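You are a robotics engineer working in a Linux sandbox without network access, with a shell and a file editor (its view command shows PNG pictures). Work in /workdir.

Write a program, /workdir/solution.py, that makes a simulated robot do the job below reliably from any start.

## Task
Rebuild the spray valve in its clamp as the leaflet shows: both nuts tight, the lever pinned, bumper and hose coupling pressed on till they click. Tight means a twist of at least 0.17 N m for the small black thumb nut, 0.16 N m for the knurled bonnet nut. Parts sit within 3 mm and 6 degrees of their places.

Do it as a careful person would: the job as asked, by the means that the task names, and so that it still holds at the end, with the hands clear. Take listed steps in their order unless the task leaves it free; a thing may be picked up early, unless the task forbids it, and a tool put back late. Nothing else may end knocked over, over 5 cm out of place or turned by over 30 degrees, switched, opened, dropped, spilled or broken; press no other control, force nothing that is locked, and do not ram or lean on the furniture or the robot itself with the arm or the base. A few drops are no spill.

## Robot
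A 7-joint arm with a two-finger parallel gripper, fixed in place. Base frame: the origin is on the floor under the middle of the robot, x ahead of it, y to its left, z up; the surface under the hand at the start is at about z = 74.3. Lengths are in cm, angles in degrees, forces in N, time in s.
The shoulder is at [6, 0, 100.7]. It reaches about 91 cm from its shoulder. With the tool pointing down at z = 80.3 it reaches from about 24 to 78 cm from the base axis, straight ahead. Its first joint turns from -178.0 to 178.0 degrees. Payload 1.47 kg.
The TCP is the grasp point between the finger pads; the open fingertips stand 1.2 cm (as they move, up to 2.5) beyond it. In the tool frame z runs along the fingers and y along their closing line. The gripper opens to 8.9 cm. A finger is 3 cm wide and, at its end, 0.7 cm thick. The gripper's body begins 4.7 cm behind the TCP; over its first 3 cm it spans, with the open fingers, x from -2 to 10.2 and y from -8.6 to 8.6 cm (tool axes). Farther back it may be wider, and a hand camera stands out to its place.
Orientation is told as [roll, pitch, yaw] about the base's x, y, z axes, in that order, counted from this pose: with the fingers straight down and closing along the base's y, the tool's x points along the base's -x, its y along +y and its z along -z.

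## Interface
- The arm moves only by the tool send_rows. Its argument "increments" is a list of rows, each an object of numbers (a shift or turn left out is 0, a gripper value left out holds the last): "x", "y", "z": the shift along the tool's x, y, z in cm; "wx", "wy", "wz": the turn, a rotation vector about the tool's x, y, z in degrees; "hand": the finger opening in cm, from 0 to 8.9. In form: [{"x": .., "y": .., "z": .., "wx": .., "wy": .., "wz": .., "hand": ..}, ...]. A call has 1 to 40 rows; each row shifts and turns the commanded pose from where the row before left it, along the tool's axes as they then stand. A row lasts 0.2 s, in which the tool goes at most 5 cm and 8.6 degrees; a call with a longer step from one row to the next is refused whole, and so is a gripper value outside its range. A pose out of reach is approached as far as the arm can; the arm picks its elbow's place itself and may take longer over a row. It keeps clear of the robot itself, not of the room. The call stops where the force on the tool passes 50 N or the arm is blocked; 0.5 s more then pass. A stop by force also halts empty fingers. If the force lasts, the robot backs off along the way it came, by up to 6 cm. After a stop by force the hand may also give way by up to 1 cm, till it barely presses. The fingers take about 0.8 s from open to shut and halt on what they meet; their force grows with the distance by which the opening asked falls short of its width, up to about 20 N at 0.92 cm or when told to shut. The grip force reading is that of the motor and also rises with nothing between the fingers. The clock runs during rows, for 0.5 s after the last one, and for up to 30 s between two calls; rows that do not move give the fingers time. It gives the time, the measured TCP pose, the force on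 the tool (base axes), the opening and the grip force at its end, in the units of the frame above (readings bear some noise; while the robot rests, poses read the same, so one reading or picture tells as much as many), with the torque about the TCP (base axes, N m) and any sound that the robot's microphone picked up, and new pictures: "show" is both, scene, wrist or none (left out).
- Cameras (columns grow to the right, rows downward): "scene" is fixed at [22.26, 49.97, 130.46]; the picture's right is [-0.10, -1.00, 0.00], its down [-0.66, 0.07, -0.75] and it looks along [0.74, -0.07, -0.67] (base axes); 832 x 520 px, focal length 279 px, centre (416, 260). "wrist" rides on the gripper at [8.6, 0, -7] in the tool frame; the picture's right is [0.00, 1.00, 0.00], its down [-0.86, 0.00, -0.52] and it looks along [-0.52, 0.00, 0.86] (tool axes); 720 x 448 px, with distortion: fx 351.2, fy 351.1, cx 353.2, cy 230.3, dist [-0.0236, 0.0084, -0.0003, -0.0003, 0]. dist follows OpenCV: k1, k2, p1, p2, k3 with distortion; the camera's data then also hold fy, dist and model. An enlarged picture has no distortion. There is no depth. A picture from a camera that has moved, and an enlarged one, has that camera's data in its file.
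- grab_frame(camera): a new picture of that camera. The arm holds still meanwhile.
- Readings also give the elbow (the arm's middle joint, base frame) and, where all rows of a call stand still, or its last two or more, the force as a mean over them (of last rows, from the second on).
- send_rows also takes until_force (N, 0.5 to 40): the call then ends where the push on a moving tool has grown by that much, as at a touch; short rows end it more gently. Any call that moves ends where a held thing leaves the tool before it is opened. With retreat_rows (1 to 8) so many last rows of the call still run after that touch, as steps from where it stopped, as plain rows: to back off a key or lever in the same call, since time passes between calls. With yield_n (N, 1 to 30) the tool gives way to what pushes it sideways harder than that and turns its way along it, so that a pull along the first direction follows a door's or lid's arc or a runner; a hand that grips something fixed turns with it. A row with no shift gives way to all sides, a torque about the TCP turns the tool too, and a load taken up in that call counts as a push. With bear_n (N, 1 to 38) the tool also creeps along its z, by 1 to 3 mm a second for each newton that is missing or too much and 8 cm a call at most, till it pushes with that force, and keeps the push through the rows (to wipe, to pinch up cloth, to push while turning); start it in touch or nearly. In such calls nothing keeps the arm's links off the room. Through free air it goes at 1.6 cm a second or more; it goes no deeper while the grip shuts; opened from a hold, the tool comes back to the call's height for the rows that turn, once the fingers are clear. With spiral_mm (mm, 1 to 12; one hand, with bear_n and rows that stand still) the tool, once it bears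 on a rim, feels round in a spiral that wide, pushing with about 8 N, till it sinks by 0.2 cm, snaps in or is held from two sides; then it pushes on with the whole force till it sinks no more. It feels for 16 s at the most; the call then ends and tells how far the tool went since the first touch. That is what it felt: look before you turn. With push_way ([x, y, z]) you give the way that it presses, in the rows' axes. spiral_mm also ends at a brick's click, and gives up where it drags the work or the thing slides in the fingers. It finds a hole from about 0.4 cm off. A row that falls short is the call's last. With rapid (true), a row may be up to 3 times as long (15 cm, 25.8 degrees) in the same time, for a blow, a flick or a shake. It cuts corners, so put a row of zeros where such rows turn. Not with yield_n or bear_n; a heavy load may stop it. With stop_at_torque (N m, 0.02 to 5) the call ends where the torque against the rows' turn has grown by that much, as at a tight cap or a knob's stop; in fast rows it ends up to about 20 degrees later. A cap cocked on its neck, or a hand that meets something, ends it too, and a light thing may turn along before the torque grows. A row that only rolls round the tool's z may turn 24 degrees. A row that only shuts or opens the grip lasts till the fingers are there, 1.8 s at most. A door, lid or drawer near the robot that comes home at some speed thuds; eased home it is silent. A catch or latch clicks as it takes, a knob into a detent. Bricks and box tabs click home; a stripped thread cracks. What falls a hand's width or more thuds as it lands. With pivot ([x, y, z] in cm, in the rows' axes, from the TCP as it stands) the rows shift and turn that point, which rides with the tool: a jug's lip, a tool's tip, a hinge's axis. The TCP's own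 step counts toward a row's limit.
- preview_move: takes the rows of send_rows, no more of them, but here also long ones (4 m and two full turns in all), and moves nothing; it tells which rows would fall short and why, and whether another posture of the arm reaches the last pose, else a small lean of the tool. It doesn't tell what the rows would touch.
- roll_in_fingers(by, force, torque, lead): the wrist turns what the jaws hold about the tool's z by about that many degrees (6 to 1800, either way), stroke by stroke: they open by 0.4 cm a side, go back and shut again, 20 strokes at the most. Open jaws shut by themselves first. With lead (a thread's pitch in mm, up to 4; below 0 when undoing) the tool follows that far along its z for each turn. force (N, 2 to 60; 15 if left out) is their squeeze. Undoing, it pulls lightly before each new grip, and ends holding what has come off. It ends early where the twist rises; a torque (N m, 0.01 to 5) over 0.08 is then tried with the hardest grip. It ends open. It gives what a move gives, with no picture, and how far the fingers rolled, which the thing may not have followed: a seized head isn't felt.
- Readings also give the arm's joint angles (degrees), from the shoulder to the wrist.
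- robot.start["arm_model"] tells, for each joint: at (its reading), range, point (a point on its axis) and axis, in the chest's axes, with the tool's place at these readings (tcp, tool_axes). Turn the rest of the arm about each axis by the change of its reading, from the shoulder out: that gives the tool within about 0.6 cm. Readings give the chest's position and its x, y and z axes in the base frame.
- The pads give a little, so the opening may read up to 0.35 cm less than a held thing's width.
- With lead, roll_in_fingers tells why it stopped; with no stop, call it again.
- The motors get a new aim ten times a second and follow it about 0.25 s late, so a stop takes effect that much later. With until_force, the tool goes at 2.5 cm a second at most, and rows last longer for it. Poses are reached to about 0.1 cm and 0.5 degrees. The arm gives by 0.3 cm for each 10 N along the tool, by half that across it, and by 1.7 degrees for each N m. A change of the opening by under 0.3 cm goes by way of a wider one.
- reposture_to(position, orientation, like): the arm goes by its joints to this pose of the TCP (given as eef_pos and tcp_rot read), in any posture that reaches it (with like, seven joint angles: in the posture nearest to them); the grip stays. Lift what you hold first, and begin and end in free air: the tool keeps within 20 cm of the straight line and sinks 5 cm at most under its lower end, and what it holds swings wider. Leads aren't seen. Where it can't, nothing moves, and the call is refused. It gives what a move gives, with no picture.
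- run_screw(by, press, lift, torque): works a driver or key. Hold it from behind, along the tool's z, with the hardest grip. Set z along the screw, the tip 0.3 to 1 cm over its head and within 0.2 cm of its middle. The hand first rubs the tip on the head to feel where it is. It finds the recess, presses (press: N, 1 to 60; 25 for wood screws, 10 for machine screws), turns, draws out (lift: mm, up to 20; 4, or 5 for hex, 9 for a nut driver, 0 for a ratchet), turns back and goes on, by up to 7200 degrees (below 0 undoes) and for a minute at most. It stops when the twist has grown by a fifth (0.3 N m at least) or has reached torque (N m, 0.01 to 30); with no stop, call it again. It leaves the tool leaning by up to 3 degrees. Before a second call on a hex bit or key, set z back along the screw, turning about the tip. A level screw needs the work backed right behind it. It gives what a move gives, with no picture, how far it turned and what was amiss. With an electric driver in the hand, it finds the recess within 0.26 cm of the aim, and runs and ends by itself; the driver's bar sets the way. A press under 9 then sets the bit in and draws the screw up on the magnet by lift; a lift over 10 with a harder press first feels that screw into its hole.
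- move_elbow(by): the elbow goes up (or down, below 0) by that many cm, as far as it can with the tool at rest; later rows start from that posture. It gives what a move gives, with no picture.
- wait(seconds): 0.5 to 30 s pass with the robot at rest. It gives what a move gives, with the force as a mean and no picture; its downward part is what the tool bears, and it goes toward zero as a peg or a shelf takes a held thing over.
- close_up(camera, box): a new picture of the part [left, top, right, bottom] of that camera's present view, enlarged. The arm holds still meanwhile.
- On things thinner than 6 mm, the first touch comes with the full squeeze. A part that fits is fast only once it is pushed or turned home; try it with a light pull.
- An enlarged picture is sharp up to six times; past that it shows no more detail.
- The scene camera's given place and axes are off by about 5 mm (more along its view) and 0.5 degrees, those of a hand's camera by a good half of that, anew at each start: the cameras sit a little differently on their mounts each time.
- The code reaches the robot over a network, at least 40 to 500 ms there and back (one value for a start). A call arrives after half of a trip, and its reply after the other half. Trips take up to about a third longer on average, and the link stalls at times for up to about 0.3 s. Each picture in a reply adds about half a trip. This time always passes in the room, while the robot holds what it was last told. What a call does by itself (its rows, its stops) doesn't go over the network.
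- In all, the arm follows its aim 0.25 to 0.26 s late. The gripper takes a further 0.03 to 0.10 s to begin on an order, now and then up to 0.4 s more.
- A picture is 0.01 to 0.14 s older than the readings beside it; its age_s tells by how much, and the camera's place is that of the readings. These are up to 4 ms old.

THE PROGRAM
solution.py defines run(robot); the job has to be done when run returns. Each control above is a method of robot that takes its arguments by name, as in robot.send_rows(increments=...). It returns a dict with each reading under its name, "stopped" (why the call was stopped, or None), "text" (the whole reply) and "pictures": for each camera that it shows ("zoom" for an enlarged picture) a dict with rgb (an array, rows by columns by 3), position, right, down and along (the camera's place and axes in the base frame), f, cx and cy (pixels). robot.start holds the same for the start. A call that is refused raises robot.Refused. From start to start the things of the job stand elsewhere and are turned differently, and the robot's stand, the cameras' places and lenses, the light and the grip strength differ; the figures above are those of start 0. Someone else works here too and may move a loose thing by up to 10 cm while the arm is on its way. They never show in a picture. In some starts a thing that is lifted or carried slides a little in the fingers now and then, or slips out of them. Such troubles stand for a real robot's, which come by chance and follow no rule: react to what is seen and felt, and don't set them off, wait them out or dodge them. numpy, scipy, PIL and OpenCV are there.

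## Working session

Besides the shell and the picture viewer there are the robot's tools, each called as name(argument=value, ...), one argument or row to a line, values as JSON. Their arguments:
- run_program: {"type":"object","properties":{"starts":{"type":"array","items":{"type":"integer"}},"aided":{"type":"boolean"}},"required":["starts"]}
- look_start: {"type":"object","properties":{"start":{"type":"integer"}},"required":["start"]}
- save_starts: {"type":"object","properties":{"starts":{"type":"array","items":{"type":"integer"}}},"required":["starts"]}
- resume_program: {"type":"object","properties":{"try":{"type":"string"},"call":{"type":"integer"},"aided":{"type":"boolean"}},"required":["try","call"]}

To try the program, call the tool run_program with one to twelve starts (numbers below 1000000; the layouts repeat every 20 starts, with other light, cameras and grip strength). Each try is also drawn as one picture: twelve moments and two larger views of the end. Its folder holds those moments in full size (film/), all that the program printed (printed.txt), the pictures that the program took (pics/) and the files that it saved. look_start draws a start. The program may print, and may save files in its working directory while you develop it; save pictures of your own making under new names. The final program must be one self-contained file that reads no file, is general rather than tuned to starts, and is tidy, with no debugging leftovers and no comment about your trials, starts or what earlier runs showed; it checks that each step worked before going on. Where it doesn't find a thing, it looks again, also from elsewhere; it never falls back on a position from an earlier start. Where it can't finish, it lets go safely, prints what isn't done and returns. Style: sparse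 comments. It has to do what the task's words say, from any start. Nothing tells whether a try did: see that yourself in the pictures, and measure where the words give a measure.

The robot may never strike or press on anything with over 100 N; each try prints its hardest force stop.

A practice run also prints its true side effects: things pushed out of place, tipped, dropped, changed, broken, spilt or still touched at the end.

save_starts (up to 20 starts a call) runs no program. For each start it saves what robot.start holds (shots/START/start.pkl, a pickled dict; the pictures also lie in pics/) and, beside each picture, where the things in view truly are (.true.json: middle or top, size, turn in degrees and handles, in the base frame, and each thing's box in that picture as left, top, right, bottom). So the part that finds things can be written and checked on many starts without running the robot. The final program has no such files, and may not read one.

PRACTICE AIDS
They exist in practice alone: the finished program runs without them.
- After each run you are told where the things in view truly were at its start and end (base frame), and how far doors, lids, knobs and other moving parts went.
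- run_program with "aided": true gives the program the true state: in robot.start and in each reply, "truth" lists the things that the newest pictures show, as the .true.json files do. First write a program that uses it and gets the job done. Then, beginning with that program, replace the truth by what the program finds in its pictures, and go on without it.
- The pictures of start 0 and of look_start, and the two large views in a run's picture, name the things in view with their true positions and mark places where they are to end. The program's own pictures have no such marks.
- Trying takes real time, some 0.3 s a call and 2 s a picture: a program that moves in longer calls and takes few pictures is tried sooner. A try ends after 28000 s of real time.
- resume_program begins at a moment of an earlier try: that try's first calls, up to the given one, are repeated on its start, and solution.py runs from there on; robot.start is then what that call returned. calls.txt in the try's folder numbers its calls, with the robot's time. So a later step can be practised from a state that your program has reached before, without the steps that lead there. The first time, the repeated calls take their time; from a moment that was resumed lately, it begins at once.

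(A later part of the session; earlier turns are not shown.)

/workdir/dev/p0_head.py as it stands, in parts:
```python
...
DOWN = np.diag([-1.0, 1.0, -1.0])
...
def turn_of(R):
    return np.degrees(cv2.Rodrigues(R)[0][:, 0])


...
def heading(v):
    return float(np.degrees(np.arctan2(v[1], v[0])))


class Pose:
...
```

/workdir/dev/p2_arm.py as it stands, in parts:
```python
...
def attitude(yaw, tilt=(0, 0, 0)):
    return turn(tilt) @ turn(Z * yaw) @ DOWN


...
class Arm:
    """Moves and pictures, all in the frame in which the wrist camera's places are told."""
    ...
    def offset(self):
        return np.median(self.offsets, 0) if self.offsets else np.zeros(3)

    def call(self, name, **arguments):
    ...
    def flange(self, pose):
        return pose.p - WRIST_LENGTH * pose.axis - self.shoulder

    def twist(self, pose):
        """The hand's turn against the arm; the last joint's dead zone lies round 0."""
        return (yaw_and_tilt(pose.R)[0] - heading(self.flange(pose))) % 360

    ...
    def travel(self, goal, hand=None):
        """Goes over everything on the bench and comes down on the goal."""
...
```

```bash
cd /workdir; cat dev/p4_parts.py dev/p5_bench.py
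```

```text
# ---------------------------------------------------------------- the parts

@dataclass(eq=False)
class Part:
    """A part in its own frame; it goes into its seat along its -z."""
    name: str
    colour: str
    shown: list                 # the meshes that have the colour
    seat: Pose                  # its place on the valve
    rests: list                 # the ways in which it can lie on the bench
    width: float                # across the fingers
    hold: float                 # where along z the fingers take it
    bare: float                 # the fingers stay above this z
    tail: list = field(default_factory=list)

    @property
    def meshes(self):
        return self.shown + self.tail

    @property
    def looks(self):
        if self.colour == "dotted":
            return [("dots", [(1.35, 0.9), (1.75, 0.9)], [])]
        if self.colour == "coil":
            return [("wire", self.shown, [])]
        return [(self.colour, self.shown, self.tail)]

    def __post_init__(self):
        points = np.concatenate([mesh.points for mesh in self.shown])
        self.centre = (points.min(0) + points.max(0)) / 2
        self.radius = np.linalg.norm(points - self.centre, axis=1).max()
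        self.points = cloud(self.meshes)


def lying(radius, slope=0.0):
    return Pose(radius * Z, turn(Y * (90 + slope)))


UPRIGHT = Pose()
GASKET = Part("gasket", "red", [tube(1.44, 2.1, 0, 0.47, 0.05, 0.08)], Pose(6.85 * Z), [UPRIGHT], 4.2, 0.3, 0.07)
FACE = Part("spray face", "dotted", [tube(1.1, 2.0, 0.88, 0.9)], Pose(BOSS_TOP * Z), [UPRIGHT], 4.2, 0.55, 0.15,
            [tube(0.34, 2.1, 0, 0.9)])
THUMB_NUT = Part("thumb nut", "black", [tube(0, 1.23, 0, 1.18)], Pose(8.25 * Z), [UPRIGHT, lying(1.23)],
                 2.46, 0.75, 0.25)
BUMPER = Part("bumper", "blue", [tube(2.21, 2.85, 0, 2.48, 0.05, 0.17)], Pose(6.0 * Z), [UPRIGHT, lying(2.85)],
              5.7, 1.6, 0.6)
SPRING = Part("spring", "coil", [tube(0, 0.6, 0, 1.8, 0.04)], Pose([BORE_X, 0, 3.65]), [UPRIGHT, lying(0.6)],
              1.2, 1.4, 0.9)
STEM = Part("stem", "brass", [tube(0, 0.59, 0, 0.96, 0.07), tube(0, 0.29, 0.5, 2.8, 0.1)], Pose([BORE_X, 0, 5.45]),
            [UPRIGHT, lying(0.59)], 0.58, 2.25, 1.5)
BONNET_NUT = Part("bonnet nut", "brass", [tube(0, 1.4, 0, 1.4)], Pose([BORE_X, 0, 6.0]), [UPRIGHT, lying(1.4)],
                  2.8, 0.9, 0.35)
SLEEVE = Part("sleeve", "blue", [tube(0.85, 1.34, 0, 6.8)], ON_TUBE + 11.8 * X, [lying(1.34), UPRIGHT], 2.68, 3.9, 0.5)
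COUPLING = Part("coupling", "brass", [lathe([(0, 0), (1.18, 0), (1.18, 2.04), (0.9, 2.32), (0, 2.32)])],
                ON_TUBE + 19.0 * X, [lying(1.18), UPRIGHT], 2.36, 1.2, 0.1, [tube(0, 0.68, 2.32, 3.12)])
LEVER = Part("lever", "blue", [box(6.05, 12.2, -0.8, 0.8, 0.3, 0.55)], Pose([FORK_X, 0, PIN_HEIGHT]),
             [Pose(0.57 * Z)], 1.1, 0.1, -0.42,
             [box(0.4, 5.8, -0.55, 0.55, -0.55, 0.55), tube(0, 0.6, -0.55, 0.55).moved(along([0, 0, 0], Y))])
PIN = Part("pin", "red", [lathe([(0, 2.82), (0.59, 2.82), (0.59, 3.6), (0.49, 3.7), (0, 3.7)])],
           along([FORK_X, 1.78, PIN_HEIGHT], -Y), [lying(1.76), lying(0.3, -5.5)], 1.18, 3.26, 2.8,
           [tube(0, 0.3, 0, 2.82, 0.08)])
PARTS = [GASKET, FACE, THUMB_NUT, BUMPER, SPRING, STEM, BONNET_NUT, SLEEVE, COUPLING, LEVER, PIN]
THRESHOLDS = {"red": 0.13, "blue": 0.07, "brass": 0.08, "black": 0.0, "dotted": 0.07, "coil": 0.02}


def match(view, signs, part, pose, reach):
    """Slides the part's shape over a map (1 its colour, 0 hidden, -1 other): score, share in sight, shift."""
    middle = pose(part.centre)
    if not view.inside(view.project(middle)) or (middle - view.camera.p) @ view.camera.axis < 5:
        return 0.0, 0.0, np.zeros(3)
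    cut, signs = view.window(signs, middle, 1.25 * part.radius + 0.5 + reach)
    scale, mask = view.scale(middle), cut.mask(part.shown, pose)
    halo = grow(mask, 0.5 * scale) - grow(mask, 0.2 * scale)
    pad = int(reach * scale) + 1
    inside, outside = (np.float32(m / max(m.sum(), 1))[pad:-pad, pad:-pad] for m in (mask, halo))
    score = (cv2.matchTemplate(signs, inside, cv2.TM_CCORR)
             - 1.5 * cv2.matchTemplate(np.maximum(signs, 0), outside, cv2.TM_CCORR))
    place = cv2.minMaxLoc(cv2.GaussianBlur(score, (0, 0), 0.05 * scale))[3]
    shift = view.on_level(view.project(middle) + place - pad, middle[2]) - middle
    return float(score[place[::-1]]), float(abs(signs[mask > 0]).mean()), shift


def tail_shows(view, part, pose, hidden):
    """Evidence, from 0 to 1, that the part's steel end lies where this pose puts it."""
    scale, shades = view.scale(pose.p), view.colour("steel")
    hidden = hidden | grow(view.mask(part.shown, pose), 0.15 * scale)
    points, normals = outline(view, part.tail, pose, hidden)
    mask = view.mask(part.tail, pose)
    around = (grow(mask, scale) > grow(mask, 0.4 * scale)) & (hidden == 0)
    if len(points) < 8 or not around.any() or not (mask > hidden).any():
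        return None
    _, strength = find_edges(shades, view.project(pose(points)), normals, max(0.12 * scale, 1.5))
    unlike = np.median(np.linalg.norm(shades[mask > hidden] - np.median(shades[around], 0), axis=1))
    return 0.65 * float((strength > 0.04).mean()) + 0.35 * min(float(unlike) / 0.15, 1)


def guesses(view, signs, part, bench):
    """For each patch of the part's colour and each way of lying, the pose that suits it best."""
    for pixels in blobs(signs > 0, 0.3 * view.density ** 2):
        ground = view.on_level(pixels.mean(0), bench.valve.p[2] + 1)
        if not bench.holds(ground):
            continue
        for rest in part.rests:
            options = []
            for yaw in [0] if rest is UPRIGHT else range(0, 180, 15):
                pose = Pose(bench.level_at(ground) * Z, bench.valve.R @ turn(Z * yaw)) @ rest
                middle = pose(part.centre)
                pose = pose + (view.on_level(pixels.mean(0), middle[2]) - middle)
                area = view.window(signs, pose(part.centre), part.radius + 1)[0].mask(part.shown, pose).sum()
                if not 0.3 * area < len(pixels) < 4 * area:
                    break
                score, _, shift = match(view, signs, part, pose, 0.3 + 0.3 * part.radius)
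                options.append((score, pose + shift))
            score, pose = max(options, key=lambda option: option[0], default=(0, None))
            if score > 0.25:
                yield score, rest, pose


def search(views, part, bench, blockers):
    """Where the part may be lying, as (score, fit), the likeliest first."""
    hidden = [grow(view.hidden(blockers), 0.25 * view.density) for view in views]
    signs = [np.float32(np.where(covered, 0, 2 * (view.colour(part.colour) > THRESHOLDS[part.colour]) - 1))
             for view, covered in zip(views, hidden)]
    tried, found = [], []
    options = [option for view, sign in zip(views, signs) for option in guesses(view, sign, part, bench)]
    for _, rest, pose in sorted(options, key=lambda option: -option[0]):
        middle = pose(part.centre)
        if any(rest is way and norm(middle - place) < 0.5 and abs(np.trace(pose.R.T @ R) - 1) > 1.97
               for way, place, R in tried):
            continue
        tried.append((rest, middle, pose.R))
        score, seen, shifts = map(np.array, zip(*(match(view, sign, part, pose, 0.3 + 0.2 * part.radius)
                                                  for view, sign in zip(views, signs))))
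        H, pull = np.diag([1e-3, 1e-3, 0.04]), np.zeros(3)
        for view, weight, shift in zip(views, np.maximum(score, 0) * seen, shifts):
            ray = unit(middle + shift - view.camera.p)
            H, pull = H + weight * (np.eye(3) - np.outer(ray, ray)), pull + weight * (shift - ray * (ray @ shift))
        pose = pose + np.linalg.solve(H, pull)
        score = np.maximum(score, 0) @ seen / (seen @ seen + 0.15) - 0.1 * (rest is not part.rests[0])
        ways = [(score, pose)]
        if part.tail and part is not FACE and score > 0.2:
            middle, ways = Pose(pose(part.centre)), []
            for way in (pose, middle @ Pose(R=turn(180 * Z)) @ middle.inv() @ pose):
                shows = [tail_shows(view, part, way, covered) for view, covered in zip(views, hidden)]
                ways.append((score + 0.5 * (np.mean([0.3] + 3 * [s for s in shows if s is not None]) - 0.5), way))
        found.append(max(ways, key=lambda option: option[0]))
    fits = []
    for score, pose in sorted(found, key=lambda option: -option[0])[:6]:
        if score > 0.2:
            showing = [view for view in views if view.inside(view.project(pose(part.centre)))]
            fit = fit_part(showing, part, pose, [0.3, 0.3, 0.3, 6, 6, 6 * (part is LEVER)], 0.3, blockers)
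            fits.append(((score + fit.quality) / 2, fit))
    return sorted(fits, key=lambda option: -option[0])


def fit_part(views, part, pose, slack, reach, blockers=()):
    """fit_outline, with the slack's turns about the middle of what has the part's colour."""
    shift = Pose(-part.centre)
    looks = [(colour, [(r, z - part.centre[2]) for r, z in meshes] if colour == "dots" else
              [mesh.moved(shift) for mesh in meshes], [mesh.moved(shift) for mesh in others])
             for colour, meshes, others in part.looks]
    fit = fit_outline(views, looks, pose @ shift.inv(), slack, reach, blockers)
    fit.pose = fit.pose @ shift
    return fit


GRID = np.stack(np.meshgrid(np.arange(-24, 54, 0.25), np.arange(-34, 17, 0.25), [0.0]), -1)[:, :, 0]


class Bench:
    """Finds the valve and keeps what is known about the things round it."""

    def __init__(self, arm):
        self.arm = arm
        self.valve = None
        self.views = []
        self.mat = self.front = None
        self.fixtures = np.zeros((0, 3))
        self.places = {}
        self.seated = []

    def likely_places(self):
        """Where green mats show in the first pictures, then a sweep across the arm's reach."""
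        arm, patches = self.arm, []
        for picture in arm.robot.start["pictures"].values():
            patches += green_patches(View(picture, stated_camera(picture)), arm.level)
        for _, points in sorted(patches, key=lambda patch: -patch[0]):
            near = points[np.linalg.norm(points[:, :2] - arm.shoulder[:2], axis=1) < 80]
            if len(near) > len(points) / 2:
                yield np.percentile(near, [3, 97], axis=0).mean(0)
        for bearing in (0, 35, -35, 70, -70):
            yield flat(arm.shoulder) + turn(Z * bearing) @ [55, 0, arm.level]

    def find_valve(self):
        arm = self.arm
        for place in self.likely_places():
            for _ in range(2):
                view = arm.look(place, place + 42 * Z - 8 * unit(flat(place - arm.shoulder)), slack=5)
                patches = green_patches(view, arm.level)
                if not patches:
                    break
                gain = white_gain(view.rgb)
                arm.balance = arm.balance * gain
                self.valve = spot_valve(view.recoloured(gain), arm.level)
                if self.valve is not None and self.calibrate():
                    return
                place = np.percentile(patches[0][1], [3, 97], axis=0).mean(0)
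        raise GiveUp("the valve was not found")

    def calibrate(self):
        """Measures the valve's pose and the camera's mounting from views all round."""
        arm, sights, count = self.arm, [], 0
        for twist, pitch, offset, distance in ((180, 15, 25, 22), (90, -20, 18, 17), (110, 25, 45, 17),
                                               (180, -15, 14, 17), (250, 25, 45, 17), (270, -20, 18, 17),
                                               (270, 10, 35, 24), (180, 25, 45, 17), (90, 10, 35, 24)):
            target = self.valve([BORE_X / 2, 0, BOSS_TOP])
            R = attitude(twist + heading(target - arm.shoulder)) @ turn(Y * pitch)
            pose = Pose(target - R @ (MOUNT.p + distance * turn(-Y * offset) @ Z), R)
            arm.travel(arm.pulled_in(arm.raised(pose)))
            before = len(sights)
            for view, wanted in ((arm.picture(target, 7), range(5)), (arm.picture(self.valve(MARKS[5]), 2), [5])):
                for k, pixel in sight_marks(view, self.valve, 0.8 if count < 2 else 0.3):
                    if k in wanted:
                        sights.append((view.tool @ MOUNT, k, (pixel - view.centre) / view.f))
            count += len(sights) - before >= 4
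            if count:
                self.valve, arm.mount_error, misses = adjust(sights, self.valve)
                if count >= 6 and np.median(misses) < 0.03:
                    arm.level = self.valve.p[2]
                    self.sights = sights
                    return True
            elif twist == 110:
                break
        return False

    def survey(self, shift=(0, 0)):
        """Pictures of the whole bench round the valve."""
        self.views = []
        for x, y in ((-7, 4), (15, 4), (37, 4), (37, -17), (15, -17), (-7, -17)):
            place = self.valve([x + shift[0], y + shift[1], 0])
            self.views.append(self.arm.look(place, place + 26 * Z, slack=10))
        if self.mat is None:
            self.map_bench()
        self.take_stock()

    def holds(self, point):
        x, y, _ = self.valve.inv()(point)
        return self.mat[0, 0] - 4 < x < 54 and self.front - 1.2 < y < 17

    def on_mat(self, points, inset=0.0):
        q = self.valve.inv()(points)[..., :2]
        return ((q > self.mat[0] + inset) & (q < self.mat[1] - inset)).all(-1)

    def level_at(self, points):
        return self.valve.p[2] - MAT_THICKNESS * ~self.on_mat(points)

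    def blockers(self, but=None):
        """The meshes of the valve and of every other part whose place is known."""
        return [mesh.moved(self.valve) for mesh in VALVE] + [
            mesh.moved(pose) for part, pose in self.places.items() if part is not but for mesh in part.meshes]

    def shows_mat(self, points):
        """For each point, whether some view sees the bare mat behind it."""
        bare = np.zeros(points.shape[:-1], bool)
        for view in self.views:
            pixels = view.project(points)
            ahead = (points - view.camera.p) @ view.camera.axis > 5
            bare |= ahead & view.inside(pixels, 1) & (sample(view.colour("green"), pixels) > 0.04)
        return bare

    def map_bench(self):
        """Sets the white balance on the bench top and finds the mat's and the bench's edges."""
        points, colours = self.valve(GRID), []
        for view in self.views:
            pixels = view.project(points)
            colours.append(np.where(view.inside(pixels)[..., None], sample(view.rgb, pixels), 0))
        colours = np.array(colours)
        gain = white_gain(colours[colours.any(-1) & (GRID[..., 0] > -12)])
        self.arm.balance = self.arm.balance * gain
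        for view in self.views:
            view.recoloured(gain)
        green = self.shows_mat(points)
        cells = max(blobs(cv2.morphologyEx(np.uint8(green), cv2.MORPH_OPEN, np.ones((5, 5)))), key=len)
        self.mat = np.percentile(GRID[cells[:, 1], cells[:, 0], :2], [0.3, 99.7], axis=0) + [[-0.1], [0.1]]
        top = green | ((colours * gain).min(-1) > 115).any(0)
        self.front = GRID[top.mean(1) > 0.5, 0, 1].min()

    def take_stock(self):
        """Maps the loose parts and whatever else stands on the mat."""
        self.places = {part: self.places[part] for part in self.seated}
        blockers = self.blockers()
        options = [(score, part, fit.pose) for part in PARTS if part not in self.places and part is not SPRING
                   for score, fit in search(self.views, part, self, blockers)]
        for score, part, pose in sorted(options, key=lambda option: -option[0]):
            if part not in self.places and not self.taken(part, pose):
                self.places[part] = pose
        if SPRING not in self.places:
            for _, fit in search(self.views, SPRING, self, self.blockers())[:1]:
                self.places[SPRING] = fit.pose
        solid, points = self.on_mat(self.valve(GRID), 0.6), []
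        for height in (0.05, 0.4, 0.8, 1.3, 1.8, 2.3, 2.8):
            solid &= ~self.shows_mat(self.valve(GRID + height * Z))
            points.append(self.valve(GRID[solid] + height * Z))
        points = np.concatenate(points)
        known = np.concatenate([self.valve(VALVE_POINTS)] + [pose(part.points) for part, pose in self.places.items()])
        self.fixtures = points[cKDTree(known[:, :2]).query(points[:, :2])[0] > 0.5]

    def taken(self, part, pose):
        return any(norm(flat(place(other.centre) - pose(part.centre))) < 1.8
                   for other, place in self.places.items() if other is not part and other not in self.seated)

    def obstacles(self, but=None):
        return np.concatenate([self.valve(VALVE_POINTS), self.fixtures]
                              + [pose(part.points) for part, pose in self.places.items() if part is not but])

    def eyes(self, part, pose):
        """Two camera places, well apart, from which the part is in plain sight."""
        middle, points = pose(part.centre), pose(cloud(part.shown, 0.5))
        obstacles = self.obstacles(part)
        obstacles = obstacles[np.linalg.norm(obstacles - middle, axis=1) < 16]
        options = []
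        for bearing in range(0, 360, 30):
            for slant in (18, 32):
                way = turn(Z * bearing) @ turn(Y * slant) @ Z
                eye = middle + way * (self.valve.p[2] + 23 - middle[2]) / way[2]
                ahead = obstacles[(obstacles - middle) @ way > 0.4]
                gaps = cKDTree(unit(ahead - eye)).query(unit(points - eye))[0] if len(ahead) else np.ones(1)
                tool = self.arm.camera_pose(middle, eye, 20)
                cost = 6 * (gaps < 0.02).mean() + self.arm.effort(tool) / 8 + 3 * (not self.clears_leaflet(tool))
                options.append((cost, way, eye))
        pairs = [(a[0] + b[0] + max(0.0, 45 - angle(a[1], b[1])) / 12, a[2], b[2])
                 for a in options for b in options if a[0] <= b[0]]
        return min(pairs, key=lambda pair: pair[0])[1:]

    def clears_leaflet(self, tool):
        q = (self.valve.inv() @ tool)(HAND_CORNERS)
        return bool((q[:, 1] < self.mat[1, 1] + 4.5 + 0.65 * q[:, 2]).all())

    def inspect(self, part, guess):
        """The part's pose from two close views of where it should be, or None."""
        middle, views = guess(part.centre), []
        half = np.linalg.norm(part.points - part.centre, axis=1).max() * 0.8 + 1.6
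        for eye in self.eyes(part, guess):
            views.append(self.arm.look(middle, eye, half))
        self.close_views = views
        found = search(views, part, self, self.blockers(part))
        return found[0] if found else None
```

```bash
cd /workdir; cat dev/dbg.py dev/d1.py dev/d2.py dev/mk.sh dev/lib.py dev/t3.py
```

```text
import pickle, re
np.set_printoptions(precision=2, suppress=True, linewidth=200)
_log = open('log.txt', 'w')
N = [0]; TRUTH = {}; FRAME = [Pose()]
def LOG(*a):
    print(*a, file=_log, flush=True)
_call = Arm.call
def _logged(self, name, **a):
    reply = _call(self, name, **a)
    N[0] += 1
    for t in reply.get('truth') or []: TRUTH[t['name']] = t
    if 'eef_pos' in reply:
        q = FRAME[0].inv() @ self.pose
        yaw, tilt = yaw_and_tilt(q.R)
        opts = {k: (np.round(v, 2).tolist() if k != 'increments' else len(v)) for k, v in a.items() if k != 'show'}
        extra = {k: v for k, v in reply.items() if k not in ('stopped','text','time','eef_pos','tcp_rot','contact_force','moment','grip_width','gripper_force','joint angles','elbow','chest position','chest axes','pictures','truth') and 'joints allow' not in k}
        LOG(N[0], reply['time'], name[:4], str(opts).replace("'increments': ", '').replace("'", ''), q.p, round(yaw, 1), tilt[:2].round(1), 'F', (self.force @ FRAME[0].R).round(1), 'Mz', reply['moment'][2], 'w', self.opening, reply['gripper_force'], np.round(self.joints).astype(int).tolist(), self.stopped or '', extra or '')
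    else:
        LOG(N[0], name)
    return reply
Arm.call = _logged
def pack(v, bal):
    return dict(png=cv2.imencode('.png',(v.rgb/bal).round().clip(0,255).astype(np.uint8))[1].tobytes(), distance=v.f/v.density, f=v.f, cx=v.centre[0]+.5, cy=v.centre[1]+.5, cam=(v.camera.p,v.camera.R), tool=(v.tool.p,v.tool.R), opening=v.opening, bal=bal)
def run(robot):
    arm=Arm(robot); b=Bench(arm)
    try:
        b.find_valve()
        m=adjust(b.sights,b.valve)[2]
        print('he',arm.mount_error,len(m),np.percentile(m,[50,100]).round(3),N[0])
        b.survey()
    finally:
        pickle.dump(dict(valve=b.valve and (b.valve.p,b.valve.R),he=arm.mount_error,sights=[(s.p,s.R,k,q) for s,k,q in getattr(b,'sights',[])],
          views=[pack(v,arm.balance) for v in b.views]),open('survey.pkl','wb'))
def run(robot):
    arm=Arm(robot); b=Bench(arm); out={}
    try:
        b.find_valve(); FRAME[0]=b.valve; b.survey()
        out['state']=dict(valve=(b.valve.p,b.valve.R),mat=b.mat,front=b.front,fix=b.fixtures,places={p.name:(q.p,q.R) for p,q in b.places.items()},views=[pack(v,arm.balance) for v in b.views])
        for part in PARTS:
            if part not in b.places: print('no',part.name); continue
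            try:
                r=b.inspect(part,b.places[part])
                out[part.name]=[pack(v,arm.balance) for v in b.close_views]
            except Trouble as e: print(part.name,e)
    finally:
        out['truth']=TRUTH
        pickle.dump(out,open('close.pkl','wb'))
#!/bin/bash
cd /workdir/dev; cat p[0-9]_*.py dbg.py "$@" > ../solution.py; python3 -c "import ast;ast.parse(open('../solution.py').read())"
import pickle,sys,glob,json
for _f in sorted(glob.glob('/workdir/dev/p[0-9]_*.py')): exec(compile(open(_f).read(),_f,'exec'))
from view import mont
np.set_printoptions(precision=3,suppress=True,linewidth=170)
def unpack(d):
    if 'png' in d: d=dict(d,rgb=cv2.imdecode(np.frombuffer(d['png'],np.uint8),1))
    return View(d,Pose(*d['cam']),Pose(*d['tool']),d['opening'],d['bal'],d.get('distance',28))
def show(view,items=(),gam=.8,crop=None):
    im=(255*(view.rgb.clip(0,255)/255.)**gam).astype(np.uint8)
    for meshes,pose in items:
        pts,_=outline(view,meshes,pose,np.zeros(im.shape[:2],np.uint8))
        for q in view.project(pose(pts)):
            cv2.circle(im,(int(q[0]*16),int(q[1]*16)),18,(255,0,255),-1,cv2.LINE_AA,4)
    return im
def survey(k):
    d=pickle.load(open(sorted(glob.glob(f'/workdir/runs/01[34]_start{k}/survey.pkl'))[-1],'rb'))
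    return Pose(*d['valve']),[unpack(dict(v,bal=v['bal']*np.array([74/62,1,84/76]))) for v in d['views']],d
def truths(k):
    th={}
    for c in ('scene','wrist'):
        for t in json.load(open(f'/workdir/shots/{k}/pics/000_{c}.true.json'))['things']: th[t['name']]=t
    return th
NAMES=dict(zip(PARTS,['face gasket','spray face','small black thumb nut','rubber bumper','valve spring','valve stem','knurled bonnet nut','grip sleeve','hose coupling','squeeze lever','pivot pin']))
def tcentre(part,pose):
    p=np.concatenate([m.points for m in part.meshes]); return pose((p.min(0)+p.max(0))/2)
def mkbench(k):
    class Rb: start=pickle.load(open(f'/workdir/shots/{k}/start.pkl','rb'))
    b=Bench(Arm(Rb)); b.valve,b.views,d=survey(k); b.arm.level=b.valve.p[2]; b.map_bench(); return b
BYNAME={p.name:p for p in PARTS}
def restore(st,k=0):
    class Rb: start=pickle.load(open(f'/workdir/shots/{k%20}/start.pkl','rb'))
    b=Bench(Arm(Rb)); b.valve=Pose(*st['valve']); b.arm.level=b.valve.p[2]; b.mat,b.front,b.fixtures=st['mat'],st['front'],st['fix']
    b.places={BYNAME[n]:Pose(*q) for n,q in st['places'].items()}; b.views=[unpack(v) for v in st.get('views',[])]; return b
from lib import *
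from multiprocessing import Pool
cv2.setNumThreads(1)
ix=[int(a) for a in sys.argv[1:]] or range(11)
def run(k):
    d=pickle.load(open(f'../runs/015_start{k}/close.pkl','rb')); b=restore(d['state'],k); out={}
    for i in ix:
        part=PARTS[i]
        if part.name not in d: continue
        vs=[unpack(v) for v in d[part.name]]; t=d['truth'][NAMES[part]]
        f=search(vs,part,b,b.blockers(part))
        if not f: out[i]=(f'{k} none',[show(v) for v in vs]); continue
        s,fit=f[0]; e=tcentre(part,fit.pose)-t['centre']
        out[i]=(f"{k}: s{s:.2f} q{fit.quality:.2f} L{fit.length:.0f} e{np.round(e*10).astype(int)} t{angle(fit.pose.axis,Z):.0f}/{t['tilt']:.0f}",[show(v,[(part.shown if part is not FACE else part.tail,fit.pose)]) for v in vs])
    return out
R=Pool(2).map(run,(6,8,9,12,13,15)); ims=[]
for i in ix:
    print(PARTS[i].name,' | '.join(r[i][0] for r in R if i in r))
    ims+=[im[:,100:620] for r in R if i in r for im in r[i][1]]
if len(ix)<4: mont(ims,6,.6)
```

View /workdir/start0/pics/000_wrist.png

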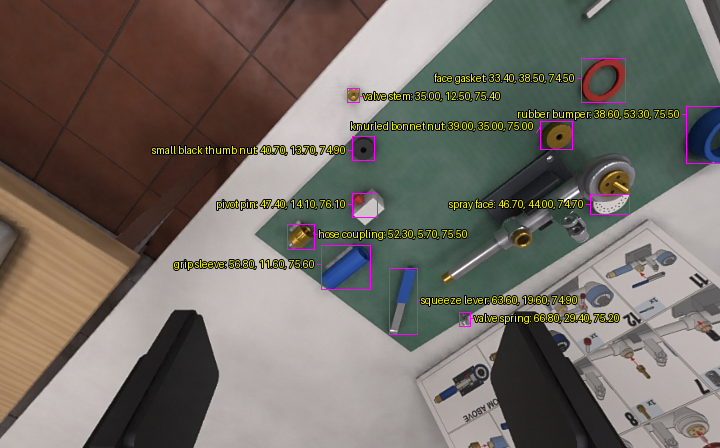

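```bash
cd /workdir; cat dev/view.py; python3 -c "
import json
d=json.load(open('shots/0/pics/000_scene.true.json'))
for t in d['things']: print({k:v for k,v in t.items() if k not in ('box',)})
print([k for k in d if k!='things'])
"; ls runs/015_start6 runs/015_start6/pics | head -30; tail -5 runs/015_start6/log.txt; df -h /workdir | tail -1
```

```text
import numpy as np, cv2
from PIL import Image
def mont(ims,cols,scale=1,out='/workdir/pics/m.png',rot=False,labels=None):
    h,w=ims[0].shape[:2]; w,h=int(w*scale),int(h*scale)
    M=np.zeros((h*((len(ims)+cols-1)//cols),w*cols,3),np.uint8)
    for k,i in enumerate(ims):
        if i.ndim==2: i=np.dstack([i]*3)
        i=cv2.resize(np.ascontiguousarray(i).astype(np.uint8),(w,h),interpolation=cv2.INTER_AREA if scale<1 else cv2.INTER_CUBIC)
        if rot: i=np.ascontiguousarray(i[::-1,::-1])
        cv2.putText(i,str(k if labels is None else labels[k]),(3,14),0,0.5,(255,255,0),1)
        M[k//cols*h:k//cols*h+h,k%cols*w:k%cols*w+w]=i
    Image.fromarray(M).save(out)
{'name': 'face gasket', 'centre': [33.4, 38.5, 74.5], 'size': [4.2, 4.2, 0.5], 'yaw': -72.0, 'tilt': 0, 'foot_top_z': [74.3, 74.8]}
{'name': 'spray face', 'centre': [46.7, 44.0, 74.7], 'size': [4.2, 4.2, 0.9], 'yaw': -87.0, 'tilt': 0, 'foot_top_z': [74.3, 75.2]}
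{'name': 'valve spring', 'centre': [66.8, 29.4, 75.2], 'size': [1.2, 1.2, 1.8], 'yaw': 121.0, 'tilt': 0, 'foot_top_z': [74.3, 76.1]}
{'name': 'valve stem', 'centre': [35.0, 12.5, 75.4], 'size': [1.2, 1.2, 2.8], 'yaw': 58.0, 'tilt': 0, 'foot_top_z': [74.0, 76.8]}
{'name': 'grip sleeve', 'centre': [56.8, 11.6, 75.6], 'size': [2.7, 2.7, 6.8], 'yaw': 45.0, 'tilt': 90, 'foot_top_z': [74.3, 77.0]}
{'name': 'squeeze lever', 'centre': [63.6, 19.6, 74.9], 'size': [12.8, 1.6, 1.2], 'yaw': 173.0, 'tilt': 0, 'foot_top_z': [74.3, 75.5]}
{'name': 'pivot pin', 'centre': [47.4, 14.1, 76.1], 'size': [1.2, 1.2, 3.7], 'yaw': -45.0, 'tilt': 90, 'foot_top_z': [75.4, 76.7]}
{'name': 'small black thumb nut', 'centre': [40.7, 13.7, 74.9], 'size': [2.5, 2.5, 1.2], 'yaw': -33.0, 'tilt': 0, 'foot_top_z': [74.3, 75.5]}
{'name': 'rubber bumper', 'centre': [38.6, 53.3, 75.5], 'size': [5.7, 5.7, 2.5], 'yaw': 161.0, 'tilt': 0, 'foot_top_z': [74.3, 76.8]}
{'name': 'knurled bonnet nut', 'centre': [39.0, 35.0, 75.0], 'size': [2.8, 2.8, 1.4], 'yaw': 99.0, 'tilt': 0, 'foot_top_z': [74.3, 75.7]}
{'name': 'hose coupling', 'centre': [52.3, 5.7, 75.5], 'size': [2.4, 2.4, 3.1], 'yaw': -135.0, 'tilt': 90, 'foot_top_z': [74.3, 76.7]}
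['time_s']
runs/015_start6:
calls.txt
close.pkl
film
film.png
log.txt
pics
printed.txt
solution.py

runs/015_start6/pics:
000_scene.json
000_scene.png
000_wrist.json
000_wrist.png
002_zoom.json
002_zoom.png
005_zoom.json
005_zoom.png
006_zoom.json
006_zoom.png
009_zoom.json
009_zoom.png
010_zoom.json
010_zoom.png
012_zoom.json
012_zoom.png
013_zoom.json
013_zoom.png
016_zoom.json
72 close_up
73 157.7 send {13} [ 29.55 -13.29  16.06] 110.0 [-0.3  0.6] F [0.2 0.7 0. ] Mz 0.02 w 8.89 0.1 [-45, 22, -4, 99, 2, 60, 110]  {'mean force': [0.14, -0.38, -0.05]}
74 close_up
75 160.9 send {12} [ 11.41 -19.19  14.89] 123.1 [  0.6 -13.4] F [-0.3 -0.4  0.3] Mz 0.0 w 8.89 0.0 [-34, -13, 2, 146, -16, 40, 126]  {'mean force': [-0.32, -0.07, -0.05]}
76 close_up
/dev/vda        252G  1.8G   80G   3% /
```

```bash
cd /workdir; grep send runs/015_start13/log.txt | sed -e 's/F \[.*Mz[^[]*//' -e 's/{.mean.*//' | cut -c1-150; python3 -c "
import pickle
s=pickle.load(open('shots/0/start.pkl','rb'))
print(s['arm_model']); print(s.keys())"
```

```text
1 5.1 send {18} [ 53.5  -31.24 106.15] 54.9 [-27.5   7.9] [-39, 14, 20, 89, -34, 78, 113]  
3 10.3 send {21} [ 58.87 -26.1   94.47] 153.6 [ -6.7 -13.5] [-61, 17, 38, 108, -16, 44, 11]  
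6 15.6 send {20} [ 61.44 -27.93  91.2 ] 63.5 [17.9 -9.2] [-52, 36, 25, 81, 6, 67, 83]  
9 19.1 send {13} [ 61.6  -28.26  89.76] 83.6 [-25.    2.5] [-30, 30, 14, 92, -37, 59, 97]  
12 23.9 send {18} [ 60.08 -26.69  92.08] 153.7 [ 6.6 13.6] [-41, 48, 29, 57, -19, 95, 9]  
15 28.5 send {18} [ 62.49 -26.64  89.73] -136.4 [ 17.2 -18.3] [-76, 44, 57, 93, -15, 52, -65]  
18 32.3 send {13} [ 61.84 -27.62  91.44] -116.0 [-18.    8.8] [-46, 41, 40, 77, -45, 79, -64]  
21 35.5 send {8} [ 63.03 -24.65  94.98] -116.2 [ 8.9 -4.6] [-62, 42, 54, 77, -24, 74, -75]  
24 38.0 send {7} [-2.17  1.22 16.4 ] -30.2 [10.9 18.4] [-70, 43, 58, 92, -16, 60, -74]  
26 40.9 send {11} [18.69 -0.13 16.41] -50.0 [16.  13.6] [-67, 56, 47, 59, -18, 71, -73]  
28 45.4 send {19} [33.03 -0.48 16.24] -130.3 [ 16.5 -13.8] [-55, 58, 21, 49, -18, 54, 1]  
30 48.3 send {11} [ 35.22 -22.04  16.68] -110.1 [19.9 -7.4] [-93, 37, 39, 90, -11, 44, -37]  
32 51.4 send {12} [ 14.55 -22.43  15.92] -90.4 [21.3  0. ] [-120, 7, 68, 130, 18, 36, -66]  
33 52.6 send {3} [ 15.11 -22.69  16.48] -90.4 [21.3  0. ] [-120, 7, 67, 129, 18, 37, -67]  
35 56.0 send {13} [ -4.95 -22.33  16.39] -70.0 [19.9  7.1] [-92, -35, 53, 149, 57, 58, -96]  
37 77.4 send {12} [-4.83  0.6  15.86] -50.3 [-0.1  0.4] [-153, -43, 118, 90, 40, 72, -81]  
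39 80.1 send {10} [-14.27 -15.41  16.18] -10.0 [0.5 0. ] [-83, -19, 68, 134, 22, 54, -109]  
41 84.9 send {15} [ 13.11 -12.1   15.89] -30.3 [-0.1  0.2] [-169, -38, 117, 98, 36, 68, -122]  
43 87.6 send {15} [ 19.65 -11.7   15.86] -88.1 [ 0.4 -0.2] [-175, -71, 89, 82, 72, 94, -80]  {'out of reach, approached as far as the arm can': 'row 1
44 91.4 send {13} [-8.15  7.15 15.95] -30.2 [ 0.3 -0.1] [-153, -71, 93, 69, 71, 94, -102]  
46 95.2 send {15} [ 1.3   6.85 16.03] -110.6 [0.3 0.1] [-168, -73, 93, 58, 74, 97, -26]  
48 101.2 send {17} [  6.58 -25.86  15.91] -150.2 [0.3 0.1] [-143, -75, 73, 128, 68, 94, -34]  
50 104.3 send {12} [ -6.49 -18.68  15.85] -90.5 [ 0.3 -0. ] [-119, -74, 72, 130, 66, 92, -72]  
52 112.4 send {16} [23.35  0.14 14.64] -106.4 [ 8.1 -9.2] [-60, 54, 39, 62, -37, 63, -6]  
54 115.9 send {14} [30.2  -7.62 15.18] -176.9 [12. -6.] [-68, 48, 32, 68, -22, 57, 48]  
56 120.6 send {11} [13.7  -0.11 15.99] 149.6 [0.2 0.1] [-48, 46, 25, 65, -18, 73, 96]  
58 124.9 send {18} [ 8.62  5.36 15.56] -108.9 [ 2.3 -2.7] [-48, 53, 41, 60, -35, 75, 7]  
60 130.8 send {16} [ 16.45 -27.74  16.06] -150.5 [ 0.1 -0.3] [-97, 8, 44, 120, -7, 54, 12]  
62 133.9 send {12} [  3.37 -19.71  15.92] -90.2 [0.2 0.3] [-89, 0, 53, 128, 1, 52, -36]  
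64 138.9 send {11} [20.77 -9.65 16.23] -70.0 [ 0.2 -0.6] [-72, 43, 44, 77, -30, 71, -47]  
66 142.6 send {15} [ 28.76 -13.01  15.7 ] -149.8 [ 0.3 -0.1] [-67, 48, 29, 63, -22, 74, 20]  
68 147.4 send {8} [ 33.37 -24.23  15.98] -170.6 [ 0.6 -0.2] [-77, 39, 24, 75, -16, 68, 28]  
70 150.1 send {10} [24.54 -9.16 16.23] -130.2 [ 0.  -0.4] [-64, 46, 32, 65, -24, 74, 6]  
72 154.9 send {10} [ 7.09 -7.8  16.09] -110.5 [0.4 0.5] [-68, 27, 43, 99, -20, 62, 2]  
74 157.8 send {11} [-10.8   -7.76  15.71] -70.0 [ 0.6 -0.4] [-71, 17, 61, 118, -18, 55, -21]  
76 162.7 send {15} [ 20.64 -19.08  16.13] -150.1 [0.2 0.1] [-79, 25, 34, 98, -16, 61, 21]  
78 167.9 send {22} [ 17.05 -23.85  15.22] -25.4 [ 9.3 -0.2] [-117, 20, 67, 120, -15, 46, -107]  
{'at': [66.78, -34.86, -32.45, 125.22, -17.92, 85.46, -139.31], 'range': [[-175.0, 175.0], [-116.0, 118.0], [-175.0, 175.0], [-3.0, 181.0], [-175.0, 175.0], [-95.0, 178.0], [-175.0, 175.0]], 'point': [[6.0, 0.0, 0.0], [6.0, 0.0, 0.0], [-0.6, -15.39, 24.04], [3.42, -13.16, 26.57], [31.3, 7.68, 31.21], [31.3, 7.68, 31.21], [37.07, 12.63, 21.51]], 'axis': [[0.0, 0.0, 1.0], [-0.919, 0.3943, 0.0], [-0.2254, -0.5253, 0.8206], [-0.602, 0.7373, 0.3066], [0.7558, 0.65, -0.0792], [-0.6521, 0.7582, -0.0001], [0.0001, -0.0001, -1.0]], 'slides': [False, False, False, False, False, False, False], 'tcp': [37.07, 12.63, 6.53], 'tool_axes': [[-1.0, 0.0, -0.0001], [0.0, 1.0, -0.0001], [0.0001, -0.0001, -1.0]]}
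dict_keys(['stopped', 'text', 'time', 'eef_pos', 'tcp_rot', 'contact_force', 'moment', 'grip_width', 'gripper_force', 'joint angles', 'elbow', 'chest position', 'chest axes', 'pictures', 'arm_model'])
```

```bash
cd /workdir/dev; cat > d3.py <<'EOF'
def rp(arm,pose,like):
    e=Rotation.from_matrix(pose.R@DOWN.T).as_euler('xyz',True)
    r=arm.call('reposture_to',position=(pose.p-arm.offset()).tolist(),orientation=e.tolist(),like=like)
    print(r['time'],arm.joints,arm.pose.p-pose.p,turn_of(arm.pose.R.T@pose.R)); return r
def run(robot):
    arm=Arm(robot)
    for k,(x,y,yaw,tilt) in enumerate(((45,-30,30,(0,0,0)),(30,-40,-140+360,(10,0,0)),(60,10,100,(0,-15,0)))):
        p=Pose([x,y,95],attitude(yaw,tilt))
        arm.travel(p); print('t',arm.joints)
        r=arm.call('move_elbow',by=30); print(r['time'],arm.joints,arm.pose.p-p.p,r['elbow'])
        if k==0: print(r['text'])
    for k,(x,y,yaw,tilt) in enumerate(((45,-30,30,(0,0,0)),(30,-40,-140+360,(10,0,0)),(60,10,100,(0,-15,0)))):
        p=Pose([x,y,95],attitude(yaw,tilt))
        r=rp(arm,p,[heading(arm.flange(p)),20,0,90,0,70,180-arm.twist(p)])
        if k==0: print(r['text'])
EOF
./mk.sh d3.py
```

```text
(no output)
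```

run_program(
  starts=[13],
  aided=true,
)

```text
start 13: the program ran to its end; ended at 30 s after 9 calls; force stops 0; side effects: none; picture: runs/016_start13/film.png
truly, at the start (base frame, cm): face gasket middle [54.9, -12.2, 74.5], turned -75.0 degrees; spray face middle [54.3, -41.9, 74.7], turned -180.0 degrees; valve spring middle [65.4, -53.5, 75.2], turned 174.0 degrees; valve stem middle [69.2, -36.9, 75.7], turned 109.0 degrees; grip sleeve middle [53.4, -52.0, 75.6], turned 0.0 degrees; squeeze lever middle [54.6, -23.8, 74.9], turned 79.0 degrees; pivot pin middle [48.6, -43.5, 76.1], turned -90.0 degrees; small black thumb nut middle [73.4, -20.6, 74.9], turned 71.0 degrees; rubber bumper middle [40.3, -22.9, 75.4], turned -58.0 degrees; knurled bonnet nut middle [38.5, -32.5, 74.7], turned 8.0 degrees; hose coupling middle [46.0, -52.9, 75.5], turned 180.0 degrees
truly, at the end (base frame, cm): face gasket middle [54.9, -12.2, 74.5], turned -75.0 degrees; spray face middle [54.3, -41.9, 74.7], turned -180.0 degrees; valve spring middle [65.4, -53.5, 75.2], turned 174.0 degrees; grip sleeve middle [53.4, -52.0, 75.6], turned 0.0 degrees; squeeze lever middle [54.6, -23.8, 74.9], turned 79.0 degrees; rubber bumper middle [40.3, -22.9, 75.4], turned -58.0 degrees; knurled bonnet nut middle [38.5, -32.5, 74.7], turned 8.0 degrees; hose coupling middle [46.0, -52.9, 75.5], turned 180.0 degrees; rinse jet middle [63.4, 23.0, 75.0], turned -90.0 degrees; rinse jet middle [69.4, 23.0, 75.0], turned -90.0 degrees; brass thumb nut middle [76.9, 21.5, 75.0], turned -90.0 degrees; thin rinse arm middle [55.4, 32.0, 75.3], turned -90.0 degrees
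t [-51.6, 5.1, 14.4, 114.0, -1.3, 61.1, 113.3]
5.1 [-51.6, 5.1, 14.4, 113.9, -1.3, 61.1, 113.3] [-0.12  0.03  0.  ] [11.77, -5.29, 129.47]
time: 5.1
eef_pos: [44.88, -29.97, 95.0]
tcp_rot: [0.0, -0.1, 30.0]
contact_force: [0.5, 0.5, 0.5]
moment: [0.02, -0.02, -0.02]
grip_width: 8.87
gripper_force: 0.0
joint angles: [-51.6, 5.1, 14.4, 113.9, -1.3, 61.1, 113.3]
elbow: [11.77, -5.29, 129.47]
out of reach, approached as far as the arm can: row 1
chest position: [0.01, -0.01, 100.7]
chest axes: [[1.0, 0.0, 0.0], [0.0, 1.0, 0.0], [0.0, 0.0, 1.0]]
t [-75.1, 7.6, 14.8, 109.8, 3.0, 71.6, -101.5]
12.7 [-75.1, 7.6, 14.8, 109.8, 3.0, 71.6, -101.5] [ 0.21 -0.03 -0.09] [9.51, -8.05, 129.16]
t [-25.8, 7.6, 38.0, 117.1, -11.3, 42.3, 98.6]
19.0 [-25.8, 7.6, 38.0, 117.1, -11.2, 42.3, 98.6] [ 0.04 -0.35  0.1 ] [14.66, -0.83, 129.23]
20.6 [-38.1, 5.2, 0.2, 113.7, 0.2, 61.2, 112.1] [-0.1  -0.15  0.02] [ 0.1  0.2 -0.1]
time: 20.6
eef_pos: [44.9, -30.15, 95.02]
tcp_rot: [0.1, -0.2, 29.9]
contact_force: [-0.9, -1.0, 0.0]
moment: [0.04, 0.01, -0.01]
grip_width: 8.87
gripper_force: 0.1
joint angles: [-38.1, 5.2, 0.2, 113.7, 0.2, 61.2, 112.1]
elbow: [12.08, -5.12, 129.49]
chest position: [-0.0, -0.02, 100.7]
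chest axes: [[1.0, -0.0002, 0.0], [0.0002, 1.0, 0.0], [0.0, 0.0, 1.0]]
25.5 [-56.8, 7.1, -4.8, 109.9, 5.6, 71.9, -103.7] [-0.06 -0.03  0.01] [ 0.   -0.   -0.07]
30.2 [-4.6, 6.6, 16.5, 116.8, -7.2, 42.5, 96.2] [0.   0.06 0.04] [ 0.08 -0.01  0.04]
```

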